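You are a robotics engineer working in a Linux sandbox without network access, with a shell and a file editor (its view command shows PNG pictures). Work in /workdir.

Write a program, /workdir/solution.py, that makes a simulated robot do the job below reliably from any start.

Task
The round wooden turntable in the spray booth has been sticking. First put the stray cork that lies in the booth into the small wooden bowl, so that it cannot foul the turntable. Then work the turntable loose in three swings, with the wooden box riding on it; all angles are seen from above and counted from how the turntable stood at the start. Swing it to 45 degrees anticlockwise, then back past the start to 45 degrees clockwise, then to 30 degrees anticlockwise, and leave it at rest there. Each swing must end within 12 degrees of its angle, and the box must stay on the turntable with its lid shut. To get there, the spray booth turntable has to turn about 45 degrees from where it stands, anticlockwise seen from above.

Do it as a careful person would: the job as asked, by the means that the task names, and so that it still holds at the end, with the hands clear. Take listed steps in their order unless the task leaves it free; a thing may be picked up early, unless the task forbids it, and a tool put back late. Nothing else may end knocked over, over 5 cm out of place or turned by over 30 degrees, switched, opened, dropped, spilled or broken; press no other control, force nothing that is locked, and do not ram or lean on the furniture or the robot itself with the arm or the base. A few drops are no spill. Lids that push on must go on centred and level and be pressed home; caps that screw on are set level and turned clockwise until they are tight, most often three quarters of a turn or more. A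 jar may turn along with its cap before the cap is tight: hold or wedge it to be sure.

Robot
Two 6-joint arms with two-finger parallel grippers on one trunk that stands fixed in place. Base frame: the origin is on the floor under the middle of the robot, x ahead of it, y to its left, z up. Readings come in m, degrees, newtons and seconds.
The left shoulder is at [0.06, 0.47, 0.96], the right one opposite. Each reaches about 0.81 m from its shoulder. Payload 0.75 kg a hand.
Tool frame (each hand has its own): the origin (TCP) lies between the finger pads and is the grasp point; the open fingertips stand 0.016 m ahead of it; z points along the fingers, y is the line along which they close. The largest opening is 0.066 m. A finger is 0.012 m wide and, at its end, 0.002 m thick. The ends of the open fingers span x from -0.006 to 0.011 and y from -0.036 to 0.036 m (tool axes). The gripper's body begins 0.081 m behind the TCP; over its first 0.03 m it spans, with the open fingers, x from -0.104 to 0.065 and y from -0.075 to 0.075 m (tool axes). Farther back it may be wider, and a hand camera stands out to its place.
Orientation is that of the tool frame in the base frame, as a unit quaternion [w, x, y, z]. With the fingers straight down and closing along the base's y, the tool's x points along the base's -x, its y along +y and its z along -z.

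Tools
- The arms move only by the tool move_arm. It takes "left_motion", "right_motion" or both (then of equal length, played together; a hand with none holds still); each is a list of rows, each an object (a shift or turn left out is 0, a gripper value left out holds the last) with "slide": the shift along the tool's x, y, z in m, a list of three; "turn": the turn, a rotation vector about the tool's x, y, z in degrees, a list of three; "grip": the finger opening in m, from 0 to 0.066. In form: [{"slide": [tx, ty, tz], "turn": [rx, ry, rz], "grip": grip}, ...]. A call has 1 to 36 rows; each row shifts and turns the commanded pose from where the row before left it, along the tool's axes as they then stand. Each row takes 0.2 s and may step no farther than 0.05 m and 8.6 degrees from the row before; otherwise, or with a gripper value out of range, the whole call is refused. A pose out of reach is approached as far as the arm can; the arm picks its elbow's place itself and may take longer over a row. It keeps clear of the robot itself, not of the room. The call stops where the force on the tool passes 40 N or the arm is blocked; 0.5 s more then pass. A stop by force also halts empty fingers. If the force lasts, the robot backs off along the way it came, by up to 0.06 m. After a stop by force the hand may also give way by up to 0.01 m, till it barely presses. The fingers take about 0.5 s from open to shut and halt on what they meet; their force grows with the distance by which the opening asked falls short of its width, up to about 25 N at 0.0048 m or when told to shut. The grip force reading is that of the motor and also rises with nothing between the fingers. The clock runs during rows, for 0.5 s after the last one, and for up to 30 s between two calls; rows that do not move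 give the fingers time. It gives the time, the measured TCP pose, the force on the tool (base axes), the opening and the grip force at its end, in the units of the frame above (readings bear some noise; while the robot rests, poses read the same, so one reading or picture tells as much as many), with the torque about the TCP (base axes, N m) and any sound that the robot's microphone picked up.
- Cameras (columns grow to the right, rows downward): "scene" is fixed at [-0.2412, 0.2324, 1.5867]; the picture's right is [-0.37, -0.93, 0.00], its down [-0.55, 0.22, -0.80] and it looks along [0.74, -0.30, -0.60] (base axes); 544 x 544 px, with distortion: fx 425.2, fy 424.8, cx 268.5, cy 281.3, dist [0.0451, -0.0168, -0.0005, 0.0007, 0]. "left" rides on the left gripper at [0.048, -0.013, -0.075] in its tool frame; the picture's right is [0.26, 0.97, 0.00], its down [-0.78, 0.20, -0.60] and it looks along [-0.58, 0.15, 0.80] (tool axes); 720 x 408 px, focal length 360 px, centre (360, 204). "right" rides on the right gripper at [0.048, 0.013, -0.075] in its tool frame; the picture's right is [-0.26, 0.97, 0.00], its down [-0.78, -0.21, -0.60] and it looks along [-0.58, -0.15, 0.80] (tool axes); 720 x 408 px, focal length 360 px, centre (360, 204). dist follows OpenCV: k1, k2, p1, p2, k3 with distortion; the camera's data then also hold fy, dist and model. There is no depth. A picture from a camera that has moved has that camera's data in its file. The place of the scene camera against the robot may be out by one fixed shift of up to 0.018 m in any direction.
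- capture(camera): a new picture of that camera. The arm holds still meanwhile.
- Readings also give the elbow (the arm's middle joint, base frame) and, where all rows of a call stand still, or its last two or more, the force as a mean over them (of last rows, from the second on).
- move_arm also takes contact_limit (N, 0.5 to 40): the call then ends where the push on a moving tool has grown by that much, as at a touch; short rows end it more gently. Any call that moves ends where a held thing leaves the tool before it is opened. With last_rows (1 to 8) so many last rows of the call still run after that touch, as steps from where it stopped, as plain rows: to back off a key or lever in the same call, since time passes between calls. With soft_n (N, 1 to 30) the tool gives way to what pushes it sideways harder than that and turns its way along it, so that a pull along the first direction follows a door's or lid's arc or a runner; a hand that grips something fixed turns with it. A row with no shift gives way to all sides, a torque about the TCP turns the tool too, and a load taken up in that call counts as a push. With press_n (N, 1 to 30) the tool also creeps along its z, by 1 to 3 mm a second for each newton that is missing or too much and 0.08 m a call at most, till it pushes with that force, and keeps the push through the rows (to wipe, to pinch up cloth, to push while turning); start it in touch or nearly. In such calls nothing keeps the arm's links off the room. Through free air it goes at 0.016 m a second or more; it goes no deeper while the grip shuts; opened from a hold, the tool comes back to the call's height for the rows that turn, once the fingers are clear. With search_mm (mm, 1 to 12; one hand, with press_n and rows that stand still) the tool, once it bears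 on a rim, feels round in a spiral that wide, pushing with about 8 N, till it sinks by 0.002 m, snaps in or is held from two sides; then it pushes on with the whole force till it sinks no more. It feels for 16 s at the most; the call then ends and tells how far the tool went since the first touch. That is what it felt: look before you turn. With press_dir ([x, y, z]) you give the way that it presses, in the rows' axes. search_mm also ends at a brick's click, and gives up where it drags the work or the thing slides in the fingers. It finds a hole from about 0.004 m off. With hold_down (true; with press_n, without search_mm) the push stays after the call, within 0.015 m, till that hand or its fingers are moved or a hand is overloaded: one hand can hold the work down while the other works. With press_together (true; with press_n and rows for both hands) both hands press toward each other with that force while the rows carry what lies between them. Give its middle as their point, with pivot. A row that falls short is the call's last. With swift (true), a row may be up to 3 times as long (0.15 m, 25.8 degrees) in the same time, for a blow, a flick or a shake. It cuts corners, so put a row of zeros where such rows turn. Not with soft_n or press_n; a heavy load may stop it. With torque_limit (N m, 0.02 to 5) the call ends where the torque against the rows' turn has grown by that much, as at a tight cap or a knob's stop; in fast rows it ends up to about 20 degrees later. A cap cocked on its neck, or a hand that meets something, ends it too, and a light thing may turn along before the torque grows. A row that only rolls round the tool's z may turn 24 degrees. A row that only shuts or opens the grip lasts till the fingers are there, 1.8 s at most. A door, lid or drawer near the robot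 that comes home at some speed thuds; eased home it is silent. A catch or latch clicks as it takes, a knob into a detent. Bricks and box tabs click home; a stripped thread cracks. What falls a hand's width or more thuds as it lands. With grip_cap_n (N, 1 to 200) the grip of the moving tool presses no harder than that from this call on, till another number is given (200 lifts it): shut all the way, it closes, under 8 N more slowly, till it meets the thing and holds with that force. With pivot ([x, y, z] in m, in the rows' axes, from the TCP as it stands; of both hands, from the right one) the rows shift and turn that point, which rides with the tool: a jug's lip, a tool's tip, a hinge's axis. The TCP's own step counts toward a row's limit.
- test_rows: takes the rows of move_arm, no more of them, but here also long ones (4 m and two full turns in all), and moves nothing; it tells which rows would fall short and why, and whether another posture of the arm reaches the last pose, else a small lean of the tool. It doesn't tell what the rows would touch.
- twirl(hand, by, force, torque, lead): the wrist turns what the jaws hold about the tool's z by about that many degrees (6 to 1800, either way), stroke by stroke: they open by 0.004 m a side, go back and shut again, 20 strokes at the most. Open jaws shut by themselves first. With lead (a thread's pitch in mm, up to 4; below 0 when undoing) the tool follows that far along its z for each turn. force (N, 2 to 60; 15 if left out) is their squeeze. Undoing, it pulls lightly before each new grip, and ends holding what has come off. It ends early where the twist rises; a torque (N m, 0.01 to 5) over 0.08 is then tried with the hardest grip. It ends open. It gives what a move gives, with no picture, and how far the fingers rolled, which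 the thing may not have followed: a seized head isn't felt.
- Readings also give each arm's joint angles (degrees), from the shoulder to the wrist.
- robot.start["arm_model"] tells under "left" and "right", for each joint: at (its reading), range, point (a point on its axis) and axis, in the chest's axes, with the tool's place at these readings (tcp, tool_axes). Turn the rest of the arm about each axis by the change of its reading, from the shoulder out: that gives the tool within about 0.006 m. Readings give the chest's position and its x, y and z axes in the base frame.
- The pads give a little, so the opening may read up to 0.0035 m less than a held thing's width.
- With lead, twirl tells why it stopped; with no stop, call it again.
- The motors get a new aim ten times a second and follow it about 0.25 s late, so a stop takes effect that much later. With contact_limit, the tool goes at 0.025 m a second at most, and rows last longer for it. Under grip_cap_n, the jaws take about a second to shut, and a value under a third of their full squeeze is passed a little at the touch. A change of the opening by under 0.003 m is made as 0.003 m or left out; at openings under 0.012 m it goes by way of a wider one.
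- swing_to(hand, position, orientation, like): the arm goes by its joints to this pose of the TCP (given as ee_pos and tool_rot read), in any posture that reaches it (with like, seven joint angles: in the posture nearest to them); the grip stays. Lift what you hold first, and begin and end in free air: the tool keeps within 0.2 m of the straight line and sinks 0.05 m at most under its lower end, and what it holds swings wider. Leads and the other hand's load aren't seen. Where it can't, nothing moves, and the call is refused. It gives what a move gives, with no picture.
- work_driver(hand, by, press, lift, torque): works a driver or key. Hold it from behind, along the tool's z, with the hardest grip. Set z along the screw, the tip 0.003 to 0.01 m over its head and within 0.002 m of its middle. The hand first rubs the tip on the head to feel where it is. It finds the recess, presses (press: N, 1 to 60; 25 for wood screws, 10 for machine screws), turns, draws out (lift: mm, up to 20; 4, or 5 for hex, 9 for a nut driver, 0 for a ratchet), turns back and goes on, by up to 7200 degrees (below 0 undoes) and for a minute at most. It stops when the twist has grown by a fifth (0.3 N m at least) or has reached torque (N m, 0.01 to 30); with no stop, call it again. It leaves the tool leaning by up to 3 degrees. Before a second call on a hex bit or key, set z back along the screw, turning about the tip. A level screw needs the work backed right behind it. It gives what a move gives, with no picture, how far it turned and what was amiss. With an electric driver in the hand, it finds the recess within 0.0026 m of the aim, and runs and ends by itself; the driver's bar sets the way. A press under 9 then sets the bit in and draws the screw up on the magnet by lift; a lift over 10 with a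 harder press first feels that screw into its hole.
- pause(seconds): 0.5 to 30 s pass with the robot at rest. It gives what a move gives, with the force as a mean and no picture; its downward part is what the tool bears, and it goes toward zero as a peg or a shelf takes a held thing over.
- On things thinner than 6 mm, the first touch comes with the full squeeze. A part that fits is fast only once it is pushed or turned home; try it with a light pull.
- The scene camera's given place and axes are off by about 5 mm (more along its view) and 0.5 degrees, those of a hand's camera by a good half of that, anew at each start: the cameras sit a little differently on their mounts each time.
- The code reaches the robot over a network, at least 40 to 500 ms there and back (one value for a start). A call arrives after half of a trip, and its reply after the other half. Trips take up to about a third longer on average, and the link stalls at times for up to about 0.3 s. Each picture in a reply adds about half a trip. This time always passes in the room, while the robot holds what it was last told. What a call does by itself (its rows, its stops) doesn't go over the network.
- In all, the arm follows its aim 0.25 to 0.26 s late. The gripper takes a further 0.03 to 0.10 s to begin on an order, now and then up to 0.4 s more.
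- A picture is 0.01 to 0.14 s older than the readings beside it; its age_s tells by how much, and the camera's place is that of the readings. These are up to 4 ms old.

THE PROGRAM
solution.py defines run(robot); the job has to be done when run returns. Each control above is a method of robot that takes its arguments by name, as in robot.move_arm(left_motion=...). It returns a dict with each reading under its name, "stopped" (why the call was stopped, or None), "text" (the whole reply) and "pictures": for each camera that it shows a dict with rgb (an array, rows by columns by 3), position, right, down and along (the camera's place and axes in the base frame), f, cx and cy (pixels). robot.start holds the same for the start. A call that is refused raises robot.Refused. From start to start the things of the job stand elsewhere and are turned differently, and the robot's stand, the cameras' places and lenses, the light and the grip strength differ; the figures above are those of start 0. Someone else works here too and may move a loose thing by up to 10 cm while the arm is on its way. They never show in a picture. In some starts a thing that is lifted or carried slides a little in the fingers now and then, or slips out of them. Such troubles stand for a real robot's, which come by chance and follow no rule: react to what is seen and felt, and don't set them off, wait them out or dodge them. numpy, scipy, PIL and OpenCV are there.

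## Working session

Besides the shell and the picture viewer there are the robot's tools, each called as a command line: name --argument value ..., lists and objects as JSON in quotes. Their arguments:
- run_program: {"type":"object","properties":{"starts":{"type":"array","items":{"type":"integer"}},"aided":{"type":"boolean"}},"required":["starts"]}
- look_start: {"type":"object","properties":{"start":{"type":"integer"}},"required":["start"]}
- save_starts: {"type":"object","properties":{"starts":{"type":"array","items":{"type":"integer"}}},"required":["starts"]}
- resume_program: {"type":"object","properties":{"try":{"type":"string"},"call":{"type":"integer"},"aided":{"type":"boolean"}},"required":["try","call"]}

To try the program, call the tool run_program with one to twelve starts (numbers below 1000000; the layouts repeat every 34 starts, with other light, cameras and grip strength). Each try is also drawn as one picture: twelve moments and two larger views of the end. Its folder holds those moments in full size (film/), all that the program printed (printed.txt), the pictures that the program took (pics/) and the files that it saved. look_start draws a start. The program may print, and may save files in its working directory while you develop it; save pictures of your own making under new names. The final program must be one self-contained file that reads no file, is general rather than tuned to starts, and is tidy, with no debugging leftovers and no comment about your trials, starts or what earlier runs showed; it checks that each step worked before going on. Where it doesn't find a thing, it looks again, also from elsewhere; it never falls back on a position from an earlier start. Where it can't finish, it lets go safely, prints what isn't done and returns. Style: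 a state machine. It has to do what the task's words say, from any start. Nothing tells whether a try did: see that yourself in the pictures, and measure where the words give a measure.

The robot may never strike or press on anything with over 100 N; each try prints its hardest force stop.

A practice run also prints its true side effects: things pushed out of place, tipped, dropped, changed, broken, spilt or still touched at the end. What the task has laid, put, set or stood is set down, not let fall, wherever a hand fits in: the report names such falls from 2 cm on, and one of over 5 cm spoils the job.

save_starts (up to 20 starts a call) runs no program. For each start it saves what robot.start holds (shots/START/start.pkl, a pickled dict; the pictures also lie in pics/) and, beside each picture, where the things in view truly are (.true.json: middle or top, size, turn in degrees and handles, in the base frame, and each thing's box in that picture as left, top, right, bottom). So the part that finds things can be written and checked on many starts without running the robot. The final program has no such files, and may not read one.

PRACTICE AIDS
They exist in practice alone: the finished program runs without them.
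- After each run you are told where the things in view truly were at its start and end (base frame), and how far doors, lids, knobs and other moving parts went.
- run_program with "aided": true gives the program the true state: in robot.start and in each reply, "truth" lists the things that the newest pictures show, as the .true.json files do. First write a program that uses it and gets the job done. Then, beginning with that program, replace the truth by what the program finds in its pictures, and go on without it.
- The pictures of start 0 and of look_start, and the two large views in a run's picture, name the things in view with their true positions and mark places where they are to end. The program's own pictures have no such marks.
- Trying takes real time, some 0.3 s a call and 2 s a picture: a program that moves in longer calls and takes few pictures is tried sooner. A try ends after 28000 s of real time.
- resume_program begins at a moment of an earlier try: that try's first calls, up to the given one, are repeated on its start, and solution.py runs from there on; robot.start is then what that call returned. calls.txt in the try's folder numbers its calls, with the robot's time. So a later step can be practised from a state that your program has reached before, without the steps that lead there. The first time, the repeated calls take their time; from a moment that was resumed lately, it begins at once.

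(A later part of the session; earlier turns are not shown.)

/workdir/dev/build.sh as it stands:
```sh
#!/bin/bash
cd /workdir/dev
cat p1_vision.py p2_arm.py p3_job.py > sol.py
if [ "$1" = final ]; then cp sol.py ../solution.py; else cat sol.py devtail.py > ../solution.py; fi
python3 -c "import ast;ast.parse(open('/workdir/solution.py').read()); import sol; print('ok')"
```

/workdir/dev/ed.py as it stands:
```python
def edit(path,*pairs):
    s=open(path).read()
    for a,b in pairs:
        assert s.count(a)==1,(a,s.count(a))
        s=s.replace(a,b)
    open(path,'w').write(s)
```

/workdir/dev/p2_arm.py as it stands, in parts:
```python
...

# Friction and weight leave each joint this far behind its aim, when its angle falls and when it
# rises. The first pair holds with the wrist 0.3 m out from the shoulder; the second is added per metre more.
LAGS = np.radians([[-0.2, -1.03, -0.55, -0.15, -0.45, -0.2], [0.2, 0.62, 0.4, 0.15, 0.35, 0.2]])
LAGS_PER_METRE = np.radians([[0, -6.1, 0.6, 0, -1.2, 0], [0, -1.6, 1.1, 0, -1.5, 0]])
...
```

run_program --starts '[10201,274,296,283,278,279,291,305]' --aided true

```text
start 10201: the program ran to its end; ended at 128 s after 71 calls; force stops 0; side effects: none; picture: runs/036_start10201/film.png
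truly, at the start (base frame, m): bottle cork middle [0.492, 0.167, 0.887], turned 138.0 degrees; nut bowl middle [0.607, -0.007, 0.891], turned 122.0 degrees; spray booth turntable middle [0.69, 0.25, 0.906], turned to 0.0 degrees (shut 0.0, open 360.0); settled paint tin middle [0.47, -0.45, 0.927], turned -90.0 degrees; spray booth fan switch middle [0.381, -0.18, 1.156], turned to -0.0 degrees (shut 0.0, open 50.0); tin shaker door middle [0.679, -0.454, 1.101], turned to 0.0 degrees (shut 0.0, open 110.0); keepsake box lid middle [0.688, 0.25, 0.996], turned to -0.0 degrees (shut 0.0, open 100.0); keepsake box middle [0.69, 0.25, 0.954], turned -90.0 degrees
truly, at the end (base frame, m): bottle cork middle [0.614, -0.013, 0.894], turned 115.0 degrees; nut bowl middle [0.607, -0.007, 0.891], turned 122.0 degrees; spray booth turntable middle [0.69, 0.25, 0.906], turned to 31.5 degrees (shut 0.0, open 360.0); settled paint tin middle [0.47, -0.45, 0.927], turned -90.0 degrees; spray booth fan switch middle [0.381, -0.18, 1.156], turned to -0.0 degrees (shut 0.0, open 50.0); keepsake box lid middle [0.688, 0.249, 0.996], turned to -0.0 degrees (shut 0.0, open 100.0); tin shaker door middle [0.679, -0.454, 1.101], turned to 0.0 degrees (shut 0.0, open 110.0); keepsake box middle [0.69, 0.25, 0.954], turned -59.0 degrees
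truly, parts that move: spray booth turntable turns from 0 (shut) to 360 (open) degrees: 0 at the start, -47.9 to 45.9 on the way, 31.5 at the end; spray booth fan switch turns from 0 (shut) to 50 (open) degrees: -0 at the start, -0 to -0 on the way, -0 at the end; tin shaker door turns from 0 (shut) to 110 (open) degrees: 0 at the start, 0 to 0 on the way, 0 at the end; keepsake box lid turns from 0 (shut) to 100 (open) degrees: -0 at the start, -0 to -0 on the way, -0 at the end; lacquer spray can button slides from 0 (shut) to 3 (open) mm: -0 at the start, -0 to -0 on the way, -0 at the end; tin shaker start button slides from 0 (shut) to 4 (open) mm: -0 at the start, -0 to -0 on the way, -0 at the end
The swing to 45 degrees ended at 45.
The swing to -45 degrees ended at -46.
The swing to 30 degrees ended at 33.
Done: the cork is in the bowl and the turntable has made its three swings.

start 274: the program ran to its end; ended at 146 s after 79 calls; force stops 0; side effects: none; picture: runs/036_start274/film.png
truly, at the start (base frame, m): bottle cork middle [0.58, 0.046, 0.887], turned -115.0 degrees; nut bowl middle [0.577, -0.079, 0.891], turned -172.0 degrees; spray booth turntable middle [0.74, 0.25, 0.906], turned to 0.0 degrees (shut 0.0, open 360.0); keepsake box lid middle [0.738, 0.25, 0.996], turned to -0.0 degrees (shut 0.0, open 100.0)
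truly, at the end (base frame, m): bottle cork middle [0.575, -0.083, 0.894], turned -151.0 degrees; nut bowl middle [0.577, -0.079, 0.891], turned -172.0 degrees; spray booth turntable middle [0.74, 0.25, 0.906], turned to 27.8 degrees (shut 0.0, open 360.0); spray booth fan switch middle [0.431, -0.18, 1.156], turned to -0.0 degrees (shut 0.0, open 50.0); keepsake box lid middle [0.738, 0.249, 0.996], turned to -0.0 degrees (shut 0.0, open 100.0); keepsake box middle [0.74, 0.25, 0.954], turned -62.0 degrees; settled paint tin middle [0.52, -0.45, 0.927], turned -90.0 degrees
truly, parts that move: spray booth turntable turns from 0 (shut) to 360 (open) degrees: 0 at the start, -48.9 to 44.3 on the way, 27.8 at the end; keepsake box lid turns from 0 (shut) to 100 (open) degrees: -0 at the start, -0 to -0 on the way, -0 at the end; lacquer spray can button slides from 0 (shut) to 3 (open) mm: -0 at the start, -0 to -0 on the way, -0 at the end; spray booth fan switch turns from 0 (shut) to 50 (open) degrees: -0 at the start, -0 to -0 on the way, -0 at the end; tin shaker door turns from 0 (shut) to 110 (open) degrees: 0 at the start, 0 to 0 on the way, 0 at the end
The swing to 45 degrees ended at 43.
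The swing to -45 degrees ended at -45.
The swing to 30 degrees ended at 28.
Done: the cork is in the bowl and the turntable has made its three swings.

start 296: the program ran to its end; ended at 159 s after 84 calls; force stops 0; side effects: none; picture: runs/036_start296/film.png
truly, at the start (base frame, m): bottle cork middle [0.479, 0.049, 0.887], turned 178.0 degrees; nut bowl middle [0.633, -0.012, 0.891], turned -169.0 degrees; spray booth turntable middle [0.74, 0.25, 0.906], turned to 0.0 degrees (shut 0.0, open 360.0); spray booth fan switch middle [0.431, -0.18, 1.156], turned to -0.0 degrees (shut 0.0, open 50.0)
truly, at the end (base frame, m): bottle cork middle [0.637, -0.01, 0.894], turned -176.0 degrees; nut bowl middle [0.633, -0.012, 0.891], turned -169.0 degrees; spray booth turntable middle [0.74, 0.25, 0.906], turned to 29.4 degrees (shut 0.0, open 360.0); spray booth fan switch middle [0.431, -0.18, 1.156], turned to -0.0 degrees (shut 0.0, open 50.0); keepsake box lid middle [0.738, 0.249, 0.996], turned to -0.0 degrees (shut 0.0, open 100.0); keepsake box middle [0.74, 0.25, 0.954], turned -61.0 degrees; settled paint tin middle [0.52, -0.45, 0.927], turned -90.0 degrees
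truly, parts that move: spray booth turntable turns from 0 (shut) to 360 (open) degrees: 0 at the start, -48.6 to 43.3 on the way, 29.4 at the end; spray booth fan switch turns from 0 (shut) to 50 (open) degrees: -0 at the start, -0 to -0 on the way, -0 at the end; keepsake box lid turns from 0 (shut) to 100 (open) degrees: -0 at the start, -0 to -0 on the way, -0 at the end; lacquer spray can button slides from 0 (shut) to 3 (open) mm: -0 at the start, -0 to -0 on the way, -0 at the end
The swing to 45 degrees ended at 43.
The swing to -45 degrees ended at -46.
The swing to 30 degrees ended at 32.
Done: the cork is in the bowl and the turntable has made its three swings.

start 283: the program ran to its end; ended at 182 s after 88 calls; force stops 0; side effects: none; picture: runs/036_start283/film.png
truly, at the start (base frame, m): bottle cork middle [0.623, -0.019, 0.887], turned -30.0 degrees; nut bowl middle [0.461, -0.068, 0.891], turned -137.0 degrees; spray booth turntable middle [0.64, 0.25, 0.906], turned to 0.0 degrees (shut 0.0, open 360.0); settled paint tin middle [0.42, -0.45, 0.927], turned -90.0 degrees; keepsake box lid middle [0.638, 0.25, 0.996], turned to -0.0 degrees (shut 0.0, open 100.0); resin inlay tile middle [0.43, -0.85, 0.888], turned -82.0 degrees; keepsake box middle [0.64, 0.25, 0.954], turned -90.0 degrees; curing box door middle [0.629, -0.855, 1.066], turned to 0.0 degrees (shut 0.0, open 110.0); tin shaker door middle [0.629, -0.454, 1.101], turned to 0.0 degrees (shut 0.0, open 110.0); curing box start button middle [0.634, -0.828, 0.906], slid to -0.0 (shut 0.0, open 0.004); curing box stop button middle [0.634, -0.872, 0.906], slid to -0.0 (shut 0.0, open 0.004); tin shaker start button middle [0.634, -0.428, 0.912],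 slid to -0.0 (shut 0.0, open 0.004)
truly, at the end (base frame, m): bottle cork middle [0.484, -0.001, 0.894], turned -34.0 degrees; nut bowl middle [0.486, -0.005, 0.891], turned -150.0 degrees; spray booth turntable middle [0.64, 0.25, 0.906], turned to 29.9 degrees (shut 0.0, open 360.0); settled paint tin middle [0.42, -0.45, 0.927], turned -90.0 degrees; resin inlay tile middle [0.43, -0.85, 0.888], turned -82.0 degrees; curing box door middle [0.629, -0.855, 1.066], turned to 0.0 degrees (shut 0.0, open 110.0); tin shaker door middle [0.629, -0.454, 1.101], turned to 0.0 degrees (shut 0.0, open 110.0); keepsake box lid middle [0.638, 0.249, 0.996], turned to -0.0 degrees (shut 0.0, open 100.0); curing box start button middle [0.634, -0.828, 0.906], slid to -0.0 (shut 0.0, open 0.004); curing box stop button middle [0.634, -0.872, 0.906], slid to -0.0 (shut 0.0, open 0.004); tin shaker start button middle [0.634, -0.428, 0.912], slid to -0.0 (shut 0.0, open 0.004); keepsake box middle [0.64, 0.25, 0.954], turned -60.0 degrees
truly, parts that move: spray booth turntable turns from 0 (shut) to 360 (open) degrees: 0 at the start, -47.3 to 47.8 on the way, 29.9 at the end; keepsake box lid turns from 0 (shut) to 100 (open) degrees: -0 at the start, -0 to -0 on the way, -0 at the end; curing box door turns from 0 (shut) to 110 (open) degrees: 0 at the start, 0 to 0 on the way, 0 at the end; tin shaker door turns from 0 (shut) to 110 (open) degrees: 0 at the start, 0 to 0 on the way, 0 at the end; curing box start button slides from 0 (shut) to 4 (open) mm: -0 at the start, -0 to -0 on the way, -0 at the end; curing box stop button slides from 0 (shut) to 4 (open) mm: -0 at the start, -0 to -0 on the way, -0 at the end; tin shaker start button slides from 0 (shut) to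 4 (open) mm: -0 at the start, -0 to -0 on the way, -0 at the end; spray booth fan switch turns from 0 (shut) to 50 (open) degrees: -0 at the start, -0 to -0 on the way, -0 at the end
The swing to 45 degrees ended at 47.
The swing to -45 degrees ended at -45.
The swing to 30 degrees ended at 30.
Done: the cork is in the bowl and the turntable has made its three swings.

start 278: the program ran to its end; ended at 160 s after 83 calls; force stops 1, the hardest at 40 N; side effects: none; picture: runs/036_start278/film.png
truly, at the start (base frame, m): bottle cork middle [0.53, 0.06, 0.887], turned 91.0 degrees; nut bowl middle [0.585, -0.048, 0.891], turned -20.0 degrees; spray booth turntable middle [0.64, 0.25, 0.906], turned to 0.0 degrees (shut 0.0, open 360.0); spray booth fan switch middle [0.331, -0.18, 1.156], turned to -0.0 degrees (shut 0.0, open 50.0); keepsake box lid middle [0.638, 0.25, 0.996], turned to -0.0 degrees (shut 0.0, open 100.0); keepsake box middle [0.64, 0.25, 0.954], turned -90.0 degrees; drying rag middle [0.152, 0.61, 1.118], its own corners [[0.059, 0.601, 1.013], [0.243, 0.592, 1.031], [0.236, 0.626, 1.022], [0.05, 0.611, 1.04]], 14% lying open
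truly, at the end (base frame, m): bottle cork middle [0.595, -0.055, 0.894], turned 120.0 degrees; nut bowl middle [0.585, -0.048, 0.891], turned -20.0 degrees; spray booth turntable middle [0.64, 0.25, 0.906], turned to 28.7 degrees (shut 0.0, open 360.0); spray booth fan switch middle [0.331, -0.18, 1.156], turned to -0.0 degrees (shut 0.0, open 50.0); drying rag middle [0.152, 0.61, 1.118], its own corners [[0.059, 0.601, 1.013], [0.243, 0.592, 1.031], [0.236, 0.626, 1.022], [0.05, 0.611, 1.04]], 14% lying open; keepsake box lid middle [0.638, 0.249, 0.996], turned to -0.0 degrees (shut 0.0, open 100.0); settled paint tin middle [0.42, -0.45, 0.927], turned -90.0 degrees; keepsake box middle [0.64, 0.25, 0.954], turned -61.0 degrees
truly, parts that move: spray booth turntable turns from 0 (shut) to 360 (open) degrees: 0 at the start, -45.4 to 46.9 on the way, 28.7 at the end; spray booth fan switch turns from 0 (shut) to 50 (open) degrees: -0 at the start, -0 to -0 on the way, -0 at the end; keepsake box lid turns from 0 (shut) to 100 (open) degrees: -0 at the start, -0 to -0 on the way, -0 at the end; lacquer spray can button slides from 0 (shut) to 3 (open) mm: -0 at the start, -0 to -0 on the way, -0 at the end
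'carry_cork' was stopped: stopped in row 3 (left hand): the force on the tool passed its limit at 40 N (the readings are from after the stop); the com
The swing to 45 degrees ended at 46.
The swing to -45 degrees ended at -42.
The swing to 30 degrees ended at 30.
Done: the cork is in the bowl and the turntable has made its three swings.

start 279: the program ran to its end; ended at 150 s after 82 calls; force stops 0; side effects: none; picture: runs/036_start279/film.png
truly, at the start (base frame, m): bottle cork middle [0.394, 0.094, 0.887], turned -70.0 degrees; nut bowl middle [0.542, -0.024, 0.891], turned -109.0 degrees; spray booth turntable middle [0.59, 0.3, 0.906], turned to 0.0 degrees (shut 0.0, open 360.0); settled paint tin middle [0.37, -0.4, 0.927], turned -90.0 degrees; keepsake box lid middle [0.588, 0.3, 0.996], turned to -0.0 degrees (shut 0.0, open 100.0); tin shaker door middle [0.579, -0.404, 1.101], turned to 0.0 degrees (shut 0.0, open 110.0); keepsake box middle [0.59, 0.3, 0.954], turned -90.0 degrees; spray booth fan switch middle [0.281, -0.13, 1.156], turned to -0.0 degrees (shut 0.0, open 50.0); tin shaker stop button middle [0.584, -0.422, 0.912], slid to -0.0 (shut 0.0, open 0.004); tin shaker start button middle [0.584, -0.378, 0.912], slid to -0.0 (shut 0.0, open 0.004); resin inlay tile middle [0.38, -0.8, 0.888], turned -82.0 degrees; curing box door middle [0.579, -0.805, 1.066], turned to 0.0 degrees (shut 0.0, open 110.0)
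truly, at the end (base frame, m): bottle cork middle [0.542, -0.024, 0.894], turned -66.0 degrees; nut bowl middle [0.542, -0.024, 0.891], turned -109.0 degrees; spray booth turntable middle [0.59, 0.3, 0.906], turned to 30.8 degrees (shut 0.0, open 360.0); settled paint tin middle [0.37, -0.4, 0.927], turned -90.0 degrees; tin shaker door middle [0.579, -0.404, 1.101], turned to 0.0 degrees (shut 0.0, open 110.0); spray booth fan switch middle [0.281, -0.13, 1.156], turned to -0.0 degrees (shut 0.0, open 50.0); keepsake box lid middle [0.588, 0.299, 0.996], turned to -0.0 degrees (shut 0.0, open 100.0); tin shaker stop button middle [0.584, -0.422, 0.912], slid to -0.0 (shut 0.0, open 0.004); tin shaker start button middle [0.584, -0.378, 0.912], slid to -0.0 (shut 0.0, open 0.004); keepsake box middle [0.59, 0.3, 0.954], turned -59.0 degrees; resin inlay tile middle [0.38, -0.8, 0.888], turned -82.0 degrees; curing box door middle [0.579, -0.805, 1.066], turned to 0.0 degrees (shut 0.0, open 110.0)
truly, parts that move: spray booth turntable turns from 0 (shut) to 360 (open) degrees: 0 at the start, -44.8 to 44.5 on the way, 30.8 at the end; keepsake box lid turns from 0 (shut) to 100 (open) degrees: -0 at the start, -0 to -0 on the way, -0 at the end; tin shaker door turns from 0 (shut) to 110 (open) degrees: 0 at the start, 0 to 0 on the way, 0 at the end; spray booth fan switch turns from 0 (shut) to 50 (open) degrees: -0 at the start, -0 to -0 on the way, -0 at the end; tin shaker stop button slides from 0 (shut) to 4 (open) mm: -0 at the start, -0 to -0 on the way, -0 at the end; tin shaker start button slides from 0 (shut) to 4 (open) mm: -0 at the start, -0 to -0 on the way, -0 at the end; curing box door turns from 0 (shut) to 110 (open) degrees: 0 at the start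, 0 to 0 on the way, 0 at the end; lacquer spray can button slides from 0 (shut) to 3 (open) mm: -0 at the start, -0 to -0 on the way, -0 at the end
The swing to 45 degrees ended at 43.
The swing to -45 degrees ended at -40.
The swing to 30 degrees ended at 31.
Done: the cork is in the bowl and the turntable has made its three swings.

start 291: the program ran to its end; ended at 195 s after 97 calls; force stops 0; side effects: none; picture: runs/036_start291/film.png
truly, at the start (base frame, m): bottle cork middle [0.638, 0.032, 0.887], turned -53.0 degrees; nut bowl middle [0.463, 0.087, 0.891], turned -9.0 degrees; spray booth turntable middle [0.59, 0.3, 0.906], turned to 0.0 degrees (shut 0.0, open 360.0); settled paint tin middle [0.37, -0.4, 0.927], turned -90.0 degrees; tin shaker door middle [0.579, -0.404, 1.101], turned to 0.0 degrees (shut 0.0, open 110.0); spray booth fan switch middle [0.281, -0.13, 1.156], turned to -0.0 degrees (shut 0.0, open 50.0); keepsake box lid middle [0.588, 0.3, 0.996], turned to -0.0 degrees (shut 0.0, open 100.0); tin shaker stop button middle [0.584, -0.422, 0.912], slid to -0.0 (shut 0.0, open 0.004); keepsake box middle [0.59, 0.3, 0.954], turned -90.0 degrees; tin shaker start button middle [0.584, -0.378, 0.912], slid to -0.0 (shut 0.0, open 0.004); resin inlay tile middle [0.38, -0.8, 0.888], turned -82.0 degrees; curing box door middle [0.579, -0.805, 1.066], turned to 0.0 degrees (shut 0.0, open 110.0)
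truly, at the end (base frame, m): bottle cork middle [0.458, 0.094, 0.894], turned -60.0 degrees; nut bowl middle [0.463, 0.087, 0.891], turned -8.0 degrees; spray booth turntable middle [0.59, 0.3, 0.906], turned to 30.4 degrees (shut 0.0, open 360.0); settled paint tin middle [0.37, -0.4, 0.927], turned -90.0 degrees; tin shaker door middle [0.579, -0.404, 1.101], turned to 0.0 degrees (shut 0.0, open 110.0); spray booth fan switch middle [0.281, -0.13, 1.156], turned to -0.0 degrees (shut 0.0, open 50.0); keepsake box lid middle [0.588, 0.299, 0.996], turned to -0.0 degrees (shut 0.0, open 100.0); tin shaker stop button middle [0.584, -0.422, 0.912], slid to -0.0 (shut 0.0, open 0.004); tin shaker start button middle [0.584, -0.378, 0.912], slid to -0.0 (shut 0.0, open 0.004); keepsake box middle [0.59, 0.3, 0.954], turned -60.0 degrees; resin inlay tile middle [0.38, -0.8, 0.888], turned -82.0 degrees; curing box door middle [0.579, -0.805, 1.066], turned to 0.0 degrees (shut 0.0, open 110.0)
truly, parts that move: spray booth turntable turns from 0 (shut) to 360 (open) degrees: 0 at the start, -49.9 to 43.3 on the way, 30.4 at the end; tin shaker door turns from 0 (shut) to 110 (open) degrees: 0 at the start, 0 to 0 on the way, 0 at the end; spray booth fan switch turns from 0 (shut) to 50 (open) degrees: -0 at the start, -0 to -0 on the way, -0 at the end; keepsake box lid turns from 0 (shut) to 100 (open) degrees: -0 at the start, -0 to -0 on the way, -0 at the end; tin shaker stop button slides from 0 (shut) to 4 (open) mm: -0 at the start, -0 to -0 on the way, -0 at the end; tin shaker start button slides from 0 (shut) to 4 (open) mm: -0 at the start, -0 to -0 on the way, -0 at the end; curing box door turns from 0 (shut) to 110 (open) degrees: 0 at the start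, 0 to 0 on the way, 0 at the end; lacquer spray can button slides from 0 (shut) to 3 (open) mm: -0 at the start, -0 to -0 on the way, -0 at the end
The swing to 45 degrees ended at 42.
The swing to -45 degrees ended at -46.
The swing to 30 degrees ended at 30.
Done: the cork is in the bowl and the turntable has made its three swings.

start 305: the program ran to its end; ended at 136 s after 73 calls; force stops 0; side effects: none; picture: runs/036_start305/film.png
truly, at the start (base frame, m): bottle cork middle [0.558, 0.211, 0.887], turned 55.0 degrees; nut bowl middle [0.526, 0.042, 0.891], turned 83.0 degrees; spray booth turntable middle [0.74, 0.3, 0.906], turned to 0.0 degrees (shut 0.0, open 360.0); settled paint tin middle [0.52, -0.4, 0.927], turned -90.0 degrees; spray booth fan switch middle [0.431, -0.13, 1.156], turned to -0.0 degrees (shut 0.0, open 50.0); tin shaker door middle [0.729, -0.404, 1.101], turned to 0.0 degrees (shut 0.0, open 110.0)
truly, at the end (base frame, m): bottle cork middle [0.521, 0.041, 0.894], turned 3.0 degrees; nut bowl middle [0.526, 0.042, 0.891], turned 83.0 degrees; spray booth turntable middle [0.74, 0.3, 0.906], turned to 27.4 degrees (shut 0.0, open 360.0); settled paint tin middle [0.52, -0.4, 0.927], turned -90.0 degrees; keepsake box lid middle [0.738, 0.299, 0.996], turned to -0.0 degrees (shut 0.0, open 100.0); spray booth fan switch middle [0.431, -0.13, 1.156], turned to -0.0 degrees (shut 0.0, open 50.0); keepsake box middle [0.74, 0.3, 0.954], turned -63.0 degrees; tin shaker door middle [0.729, -0.404, 1.101], turned to 0.0 degrees (shut 0.0, open 110.0)
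truly, parts that move: spray booth turntable turns from 0 (shut) to 360 (open) degrees: 0 at the start, -48.3 to 44.8 on the way, 27.4 at the end; spray booth fan switch turns from 0 (shut) to 50 (open) degrees: -0 at the start, -0 to -0 on the way, -0 at the end; tin shaker door turns from 0 (shut) to 110 (open) degrees: 0 at the start, 0 to 0 on the way, 0 at the end; keepsake box lid turns from 0 (shut) to 100 (open) degrees: -0 at the start, -0 to -0 on the way, -0 at the end; lacquer spray can button slides from 0 (shut) to 3 (open) mm: -0 at the start, -0 to -0 on the way, -0 at the end
The swing to 45 degrees ended at 44.
The swing to -45 degrees ended at -45.
The swing to 30 degrees ended at 29.
Done: the cork is in the bowl and the turntable has made its three swings.
```

```bash
cd /workdir && sed -n '/take_cork\/grip/,/let_go\/grip/p' runs/036_start278/trace.txt | cut -c1-150 | head -24; echo; awk '/^[0-9]+ cap/ {split($0,a,"bowl \\["); split(a[2],b,"]"); if (b[1]!=p && b[1]!="") {print prev; print $0; p=b[1]}} /^[0-9]+ move/ {prev=$0}' runs/036_start283/trace.txt | cut -c1-170; python3 - <<'E'
import re,glob,numpy as np
allerr=[]
for d in sorted(glob.glob('runs/036_*/trace.txt')):
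    out=[];tag=''
    for l in open(d):
        m=re.match(r'\d+ cap (carry_cork|set_down_cork)\S* \| cork \[\S+, \S+, (\S+)\]',l)
        if m: out.append(f'{m[1][:5]}@{1000*(float(m[2])-0.894):.0f}')
        m=re.match(r'\d+ move (\S+)',l)
        if m: tag=m[1]
        m=re.search(r'err \[\s*(\S+)\s+(\S+)\s+(\S+?)\s*\] of (\d+)',l)
        if m:
            allerr.append(np.linalg.norm([float(m[k]) for k in (1,2,3)]))
            if tag.startswith('set_down_cork/settle'): out.append(f'{m[4]}:{float(m[3]):+.0f}')
    print(d[9:19],' '.join(out))
print(np.percentile(allerr,[50,90,99]).round(1))
E
```

```text
35 move take_cork/take_cork/grip [0.5982, 0.0292, 0.899] F [-25.3, 21.4, -0.4] 0.03  t 63.4
36 move take_cork/take_cork/grip [0.5985, 0.0287, 0.8993] F [4.4, -4.3, 4.8] 0.0294  t 65.0
37 move carry_cork/carry_to/carry_to/settle [0.5986, 0.0285, 0.9117] F [-23.3, 19.9, -2.7] 0.0289 stopped in row 3 (left hand): the force on the tool 
#   err [  0.1  -0.2 -39.1] of 52 lean 35 spare 0.013
'carry_cork' was stopped: stopped in row 3 (left hand): the force on the tool passed its limit at 40 N (the readings are from after the stop); the com
38 move carry_cork/carry_to/carry_to/settle [0.599, 0.0282, 0.9504] F [29.5, -23.4, 1.6] 0.0289  t 67.8
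#   err [ 0.4 -0.3 -0.6] of 39 lean 40 spare 0.021
39 move carry_cork/carry_to/carry_to [0.55, -0.0115, 0.9514] F [19.0, -18.6, -2.6] 0.0289  t 70.0
#   err [-0.2  0.5 -2.3] of 63 lean 41 spare 0.031
40 cap carry_cork/see_bowl_holding/see_bowl_holding/picture | cork [0.554, -0.006, 0.939] 11 bowl [0.585, -0.048, 0.891] tt 0.0
# see_bowl_holding ((True, 0.006), array([ 0.5848, -0.0546,  0.9128]), array([0.0026, 0.0017, 0.0105]))
# plan_release (array([ 0.5786, -0.0509,  0.9234]), 55, 'drop', 0.012)
41 move set_down_cork/settle [0.5782, -0.0517, 0.9486] F [-20.7, 20.4, 0.1] 0.0289  t 72.3
#   err [-0.4 -0.8  2.5] of 49 lean 55 spare 0.025
42 cap set_down_cork/see_bowl_holding/see_bowl_holding/picture | cork [0.587, -0.048, 0.936] 24 bowl [0.585, -0.048, 0.891] tt 0.0
# see_bowl_holding ((True, 0.009), array([ 0.5763, -0.0562,  0.9148]), array([0.0008, 0.002 , 0.0123]))
# plan_release (array([ 0.5795, -0.0521,  0.9229]), 55, 'drop', 0.012)
43 move set_down_cork/settle [0.579, -0.0524, 0.9364] F [4.8, -3.8, 5.7] 0.0289  t 74.1
#   err [-0.5 -0.3 -0.5] of 12 lean 55 spare 0.026
44 move set_down_cork/settle [0.5808, -0.0506, 0.9204] F [-10.4, 8.9, 2.1] 0.0289  t 75.6
#   err [ 1.3  1.5 -2.5] of 13 lean 55 spare 0.027
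45 move set_down_cork/let_go/grip [0.5808, -0.0509, 0.9202] F [8.2, -9.4, 1.6] 0.0378  t 77.5

2 move find_disc/survey/travel [0.3314, 0.3705, 1.1717] F [0.7, 0.5, -8.1] 0.0659  t 3.1
3 cap find_disc/survey/look/picture | cork [0.623, -0.019, 0.887] 0 bowl [0.461, -0.068, 0.891] tt 0.0
19 move reach_for_cork/grip [0.5706, 0.0327, 0.9221] F [-1.2, 3.0, 3.4] 0.0518  t 38.1
20 cap reach_for_cork/bowl_stays/look_from_afar | cork [0.623, -0.019, 0.887] 0 bowl [0.492, 0.002, 0.891] tt 0.0
39 move take_cork/take_cork/settle [0.6213, -0.0156, 0.8934] F [-23.2, 17.1, 2.0] 0.0659  t 76.0
40 cap take_cork/take_cork/cork_stays/look/picture | cork [0.623, -0.019, 0.887] 0 bowl [0.488, -0.003, 0.894] tt 0.0
44 move carry_cork/carry_to/carry_to [0.4614, 0.0381, 0.9494] F [13.4, -13.7, -0.9] 0.0281  t 86.7
45 cap carry_cork/see_bowl_holding/see_bowl_holding/picture | cork [0.46, 0.037, 0.942] 14 bowl [0.486, -0.005, 0.891] tt 0.0
start10201 carry@42 58:-0 set_d@37 12:-0 14:-4
start274/t carry@49 51:-3 set_d@32 13:-0
start278/t carry@45 49:+2 set_d@42 12:-0 13:-2
start279/t carry@47 50:-0 set_d@39 22:-0 14:+0
start283/t carry@48 48:-1 set_d@40 22:-1 13:+0
start291/t carry@47 48:+3 set_d@41 carry@54 51:+4 set_d@43 24:-2 12:-1
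start296/t carry@48 41:-0 set_d@38 6:+5 19:-6 6:+4 5:-3
start305/t carry@40 52:+2 set_d@37 18:+0 15:-3
[ 2.6  8.4 18.2]
```

```bash
cd /workdir && python3 - <<'E'
import re,glob,numpy as np,collections
for g in ('025','036'):
    D=collections.defaultdict(list)
    for d in sorted(glob.glob(f'runs/{g}_*/trace.txt')):
        for l in open(d):
            m=re.match(r'\d+ move (\S+)',l)
            if m: tag=m[1].split('/')[0]
            m=re.search(r'err \[\s*(\S+)\s+(\S+)\s+(\S+?)\s*\] of (\d+)',l)
            if m: D[tag].append(np.linalg.norm([float(m[k]) for k in (1,2,3)]))
    print(g,'; '.join(f'{k} {np.median(v):.1f}/{np.max(v):.0f}' for k,v in D.items() if len(v)>5))
E
grep -n "^#   err" runs/036_start283/trace.txt | sed -n 1,0p; sed -n '/^3[3-9] /,/^41 /p' runs/036_start283/trace.txt | cut -c1-140 | head -16; grep "^# plan_grasp" runs/036_start283/trace.txt
```

```text
025 find_disc 3.1/5; centre_disc 3.9/9; note_box 3.4/9; find_bowl 4.5/10; find_cork 4.8/12; reach_for_cork 2.5/9; take_cork 2.0/4; carry_cork 4.4/14; set_down_cork 2.4/17; check_cork 4.1/8; swing 7.5/12; measure_swing 9.9/25; refind_cork 2.5/5
036 find_disc 1.3/3; centre_disc 2.7/4; note_box 2.6/5; find_bowl 2.6/5; find_cork 2.0/5; reach_for_cork 2.2/6; take_cork 2.0/4; carry_cork 2.4/39; set_down_cork 2.4/9; check_cork 2.1/5; swing 4.1/9; measure_swing 6.4/19; refind_cork 3.0/5
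3:#   err [-1.  -0.4  1.7] of 103 lean 0 spare 0.104
33 move reach_for_cork/travel [0.5753, 0.0357, 0.9247] F [4.0, -1.0, 4.7] 0.0659  t 68.8
#   err [0.6 0.  2. ] of 126 lean 54 spare 0.086
34 cap reach_for_cork/bowl_stays/look_from_afar | cork [0.623, -0.019, 0.887] 0 bowl [0.492, 0.002, 0.891] tt 0.0
35 cap reach_for_cork/cork_stays/look/picture | cork [0.623, -0.019, 0.887] 0 bowl [0.492, 0.002, 0.891] tt 0.0
# note_cork (True, array([ 0.6236, -0.0213,  0.8828]), None, 'tool', array([-0.0092, -0.0032,  0.0851]))
36 move reach_for_cork/settle [0.5939, 0.0069, 0.9109] F [-17.8, 13.5, 1.5] 0.0659  t 72.3
#   err [-1.6 -2.7  0.9] of 36 lean 54 spare 0.055
37 cap reach_for_cork/bowl_stays/look_from_afar | cork [0.623, -0.019, 0.887] 0 bowl [0.492, 0.002, 0.891] tt 0.0
38 cap reach_for_cork/cork_stays/look/picture | cork [0.623, -0.019, 0.887] 0 bowl [0.492, 0.002, 0.891] tt 0.0
# note_cork (True, array([ 0.6242, -0.0202,  0.8841]), None, 'tool', array([-0.0026,  0.0046,  0.0484]))
39 move take_cork/take_cork/settle [0.6213, -0.0156, 0.8934] F [-23.2, 17.1, 2.0] 0.0659  t 76.0
#   err [ 1.4 -0.2  1.6] of 39 lean 54 spare 0.021
40 cap take_cork/take_cork/cork_stays/look/picture | cork [0.623, -0.019, 0.887] 0 bowl [0.488, -0.003, 0.894] tt 0.0
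# note_cork (True, array([ 0.6243, -0.0193,  0.885 ]), None, 'tool', array([0.004 , 0.0004, 0.0088]))
41 move take_cork/take_cork/grip [0.6205, -0.0176, 0.8915] F [-15.5, 11.2, 0.5] 0.0292  t 80.5
# plan_grasp (Grasp(lean=54.0, veer=0.0, roll=-15.0, opening=0.052), 0.013, -0.001)
# plan_grasp (Grasp(lean=54.0, veer=-7.5, roll=7.5, opening=0.066), -0.006, 0.001)
```

```bash
cd /workdir/dev && python3 - <<'E'
from ed import edit
edit('p2_arm.py',
('''# Friction and weight leave each joint this far behind its aim, when its angle falls and when it
# rises. The first pair holds with the wrist 0.3 m out from the shoulder; the second is added per metre more.
''','''# Friction and weight leave each joint this far behind its aim, when its angle falls and when it
# rises: with the wrist 0.3 m out from the shoulder, and the change for each metre farther out.
'''))
E
./build.sh final && cp ../solution.py final_v3.py && cd .. && grep -n -i "truth\|pickle\|open(\|trace\|debug\|share\|LAG_\|trial" solution.py; awk 'length>120 {print FNR}' solution.py; python3 -c "import ast;ast.parse(open('solution.py').read())"; tail -3 solution.py; md5sum solution.py
```

```text
ok
536:    def lag_limits(self, pose):
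560:            self.lag = np.clip(self.lag + 8 * (ahead - angles), *self.lag_limits(pose))
585:        self.lag = self.lag_limits(self.pose)[1]

def run(robot):
    Job(robot).run()
cc68fa3074bde58e7e066b2ca09b8e03  solution.py
```

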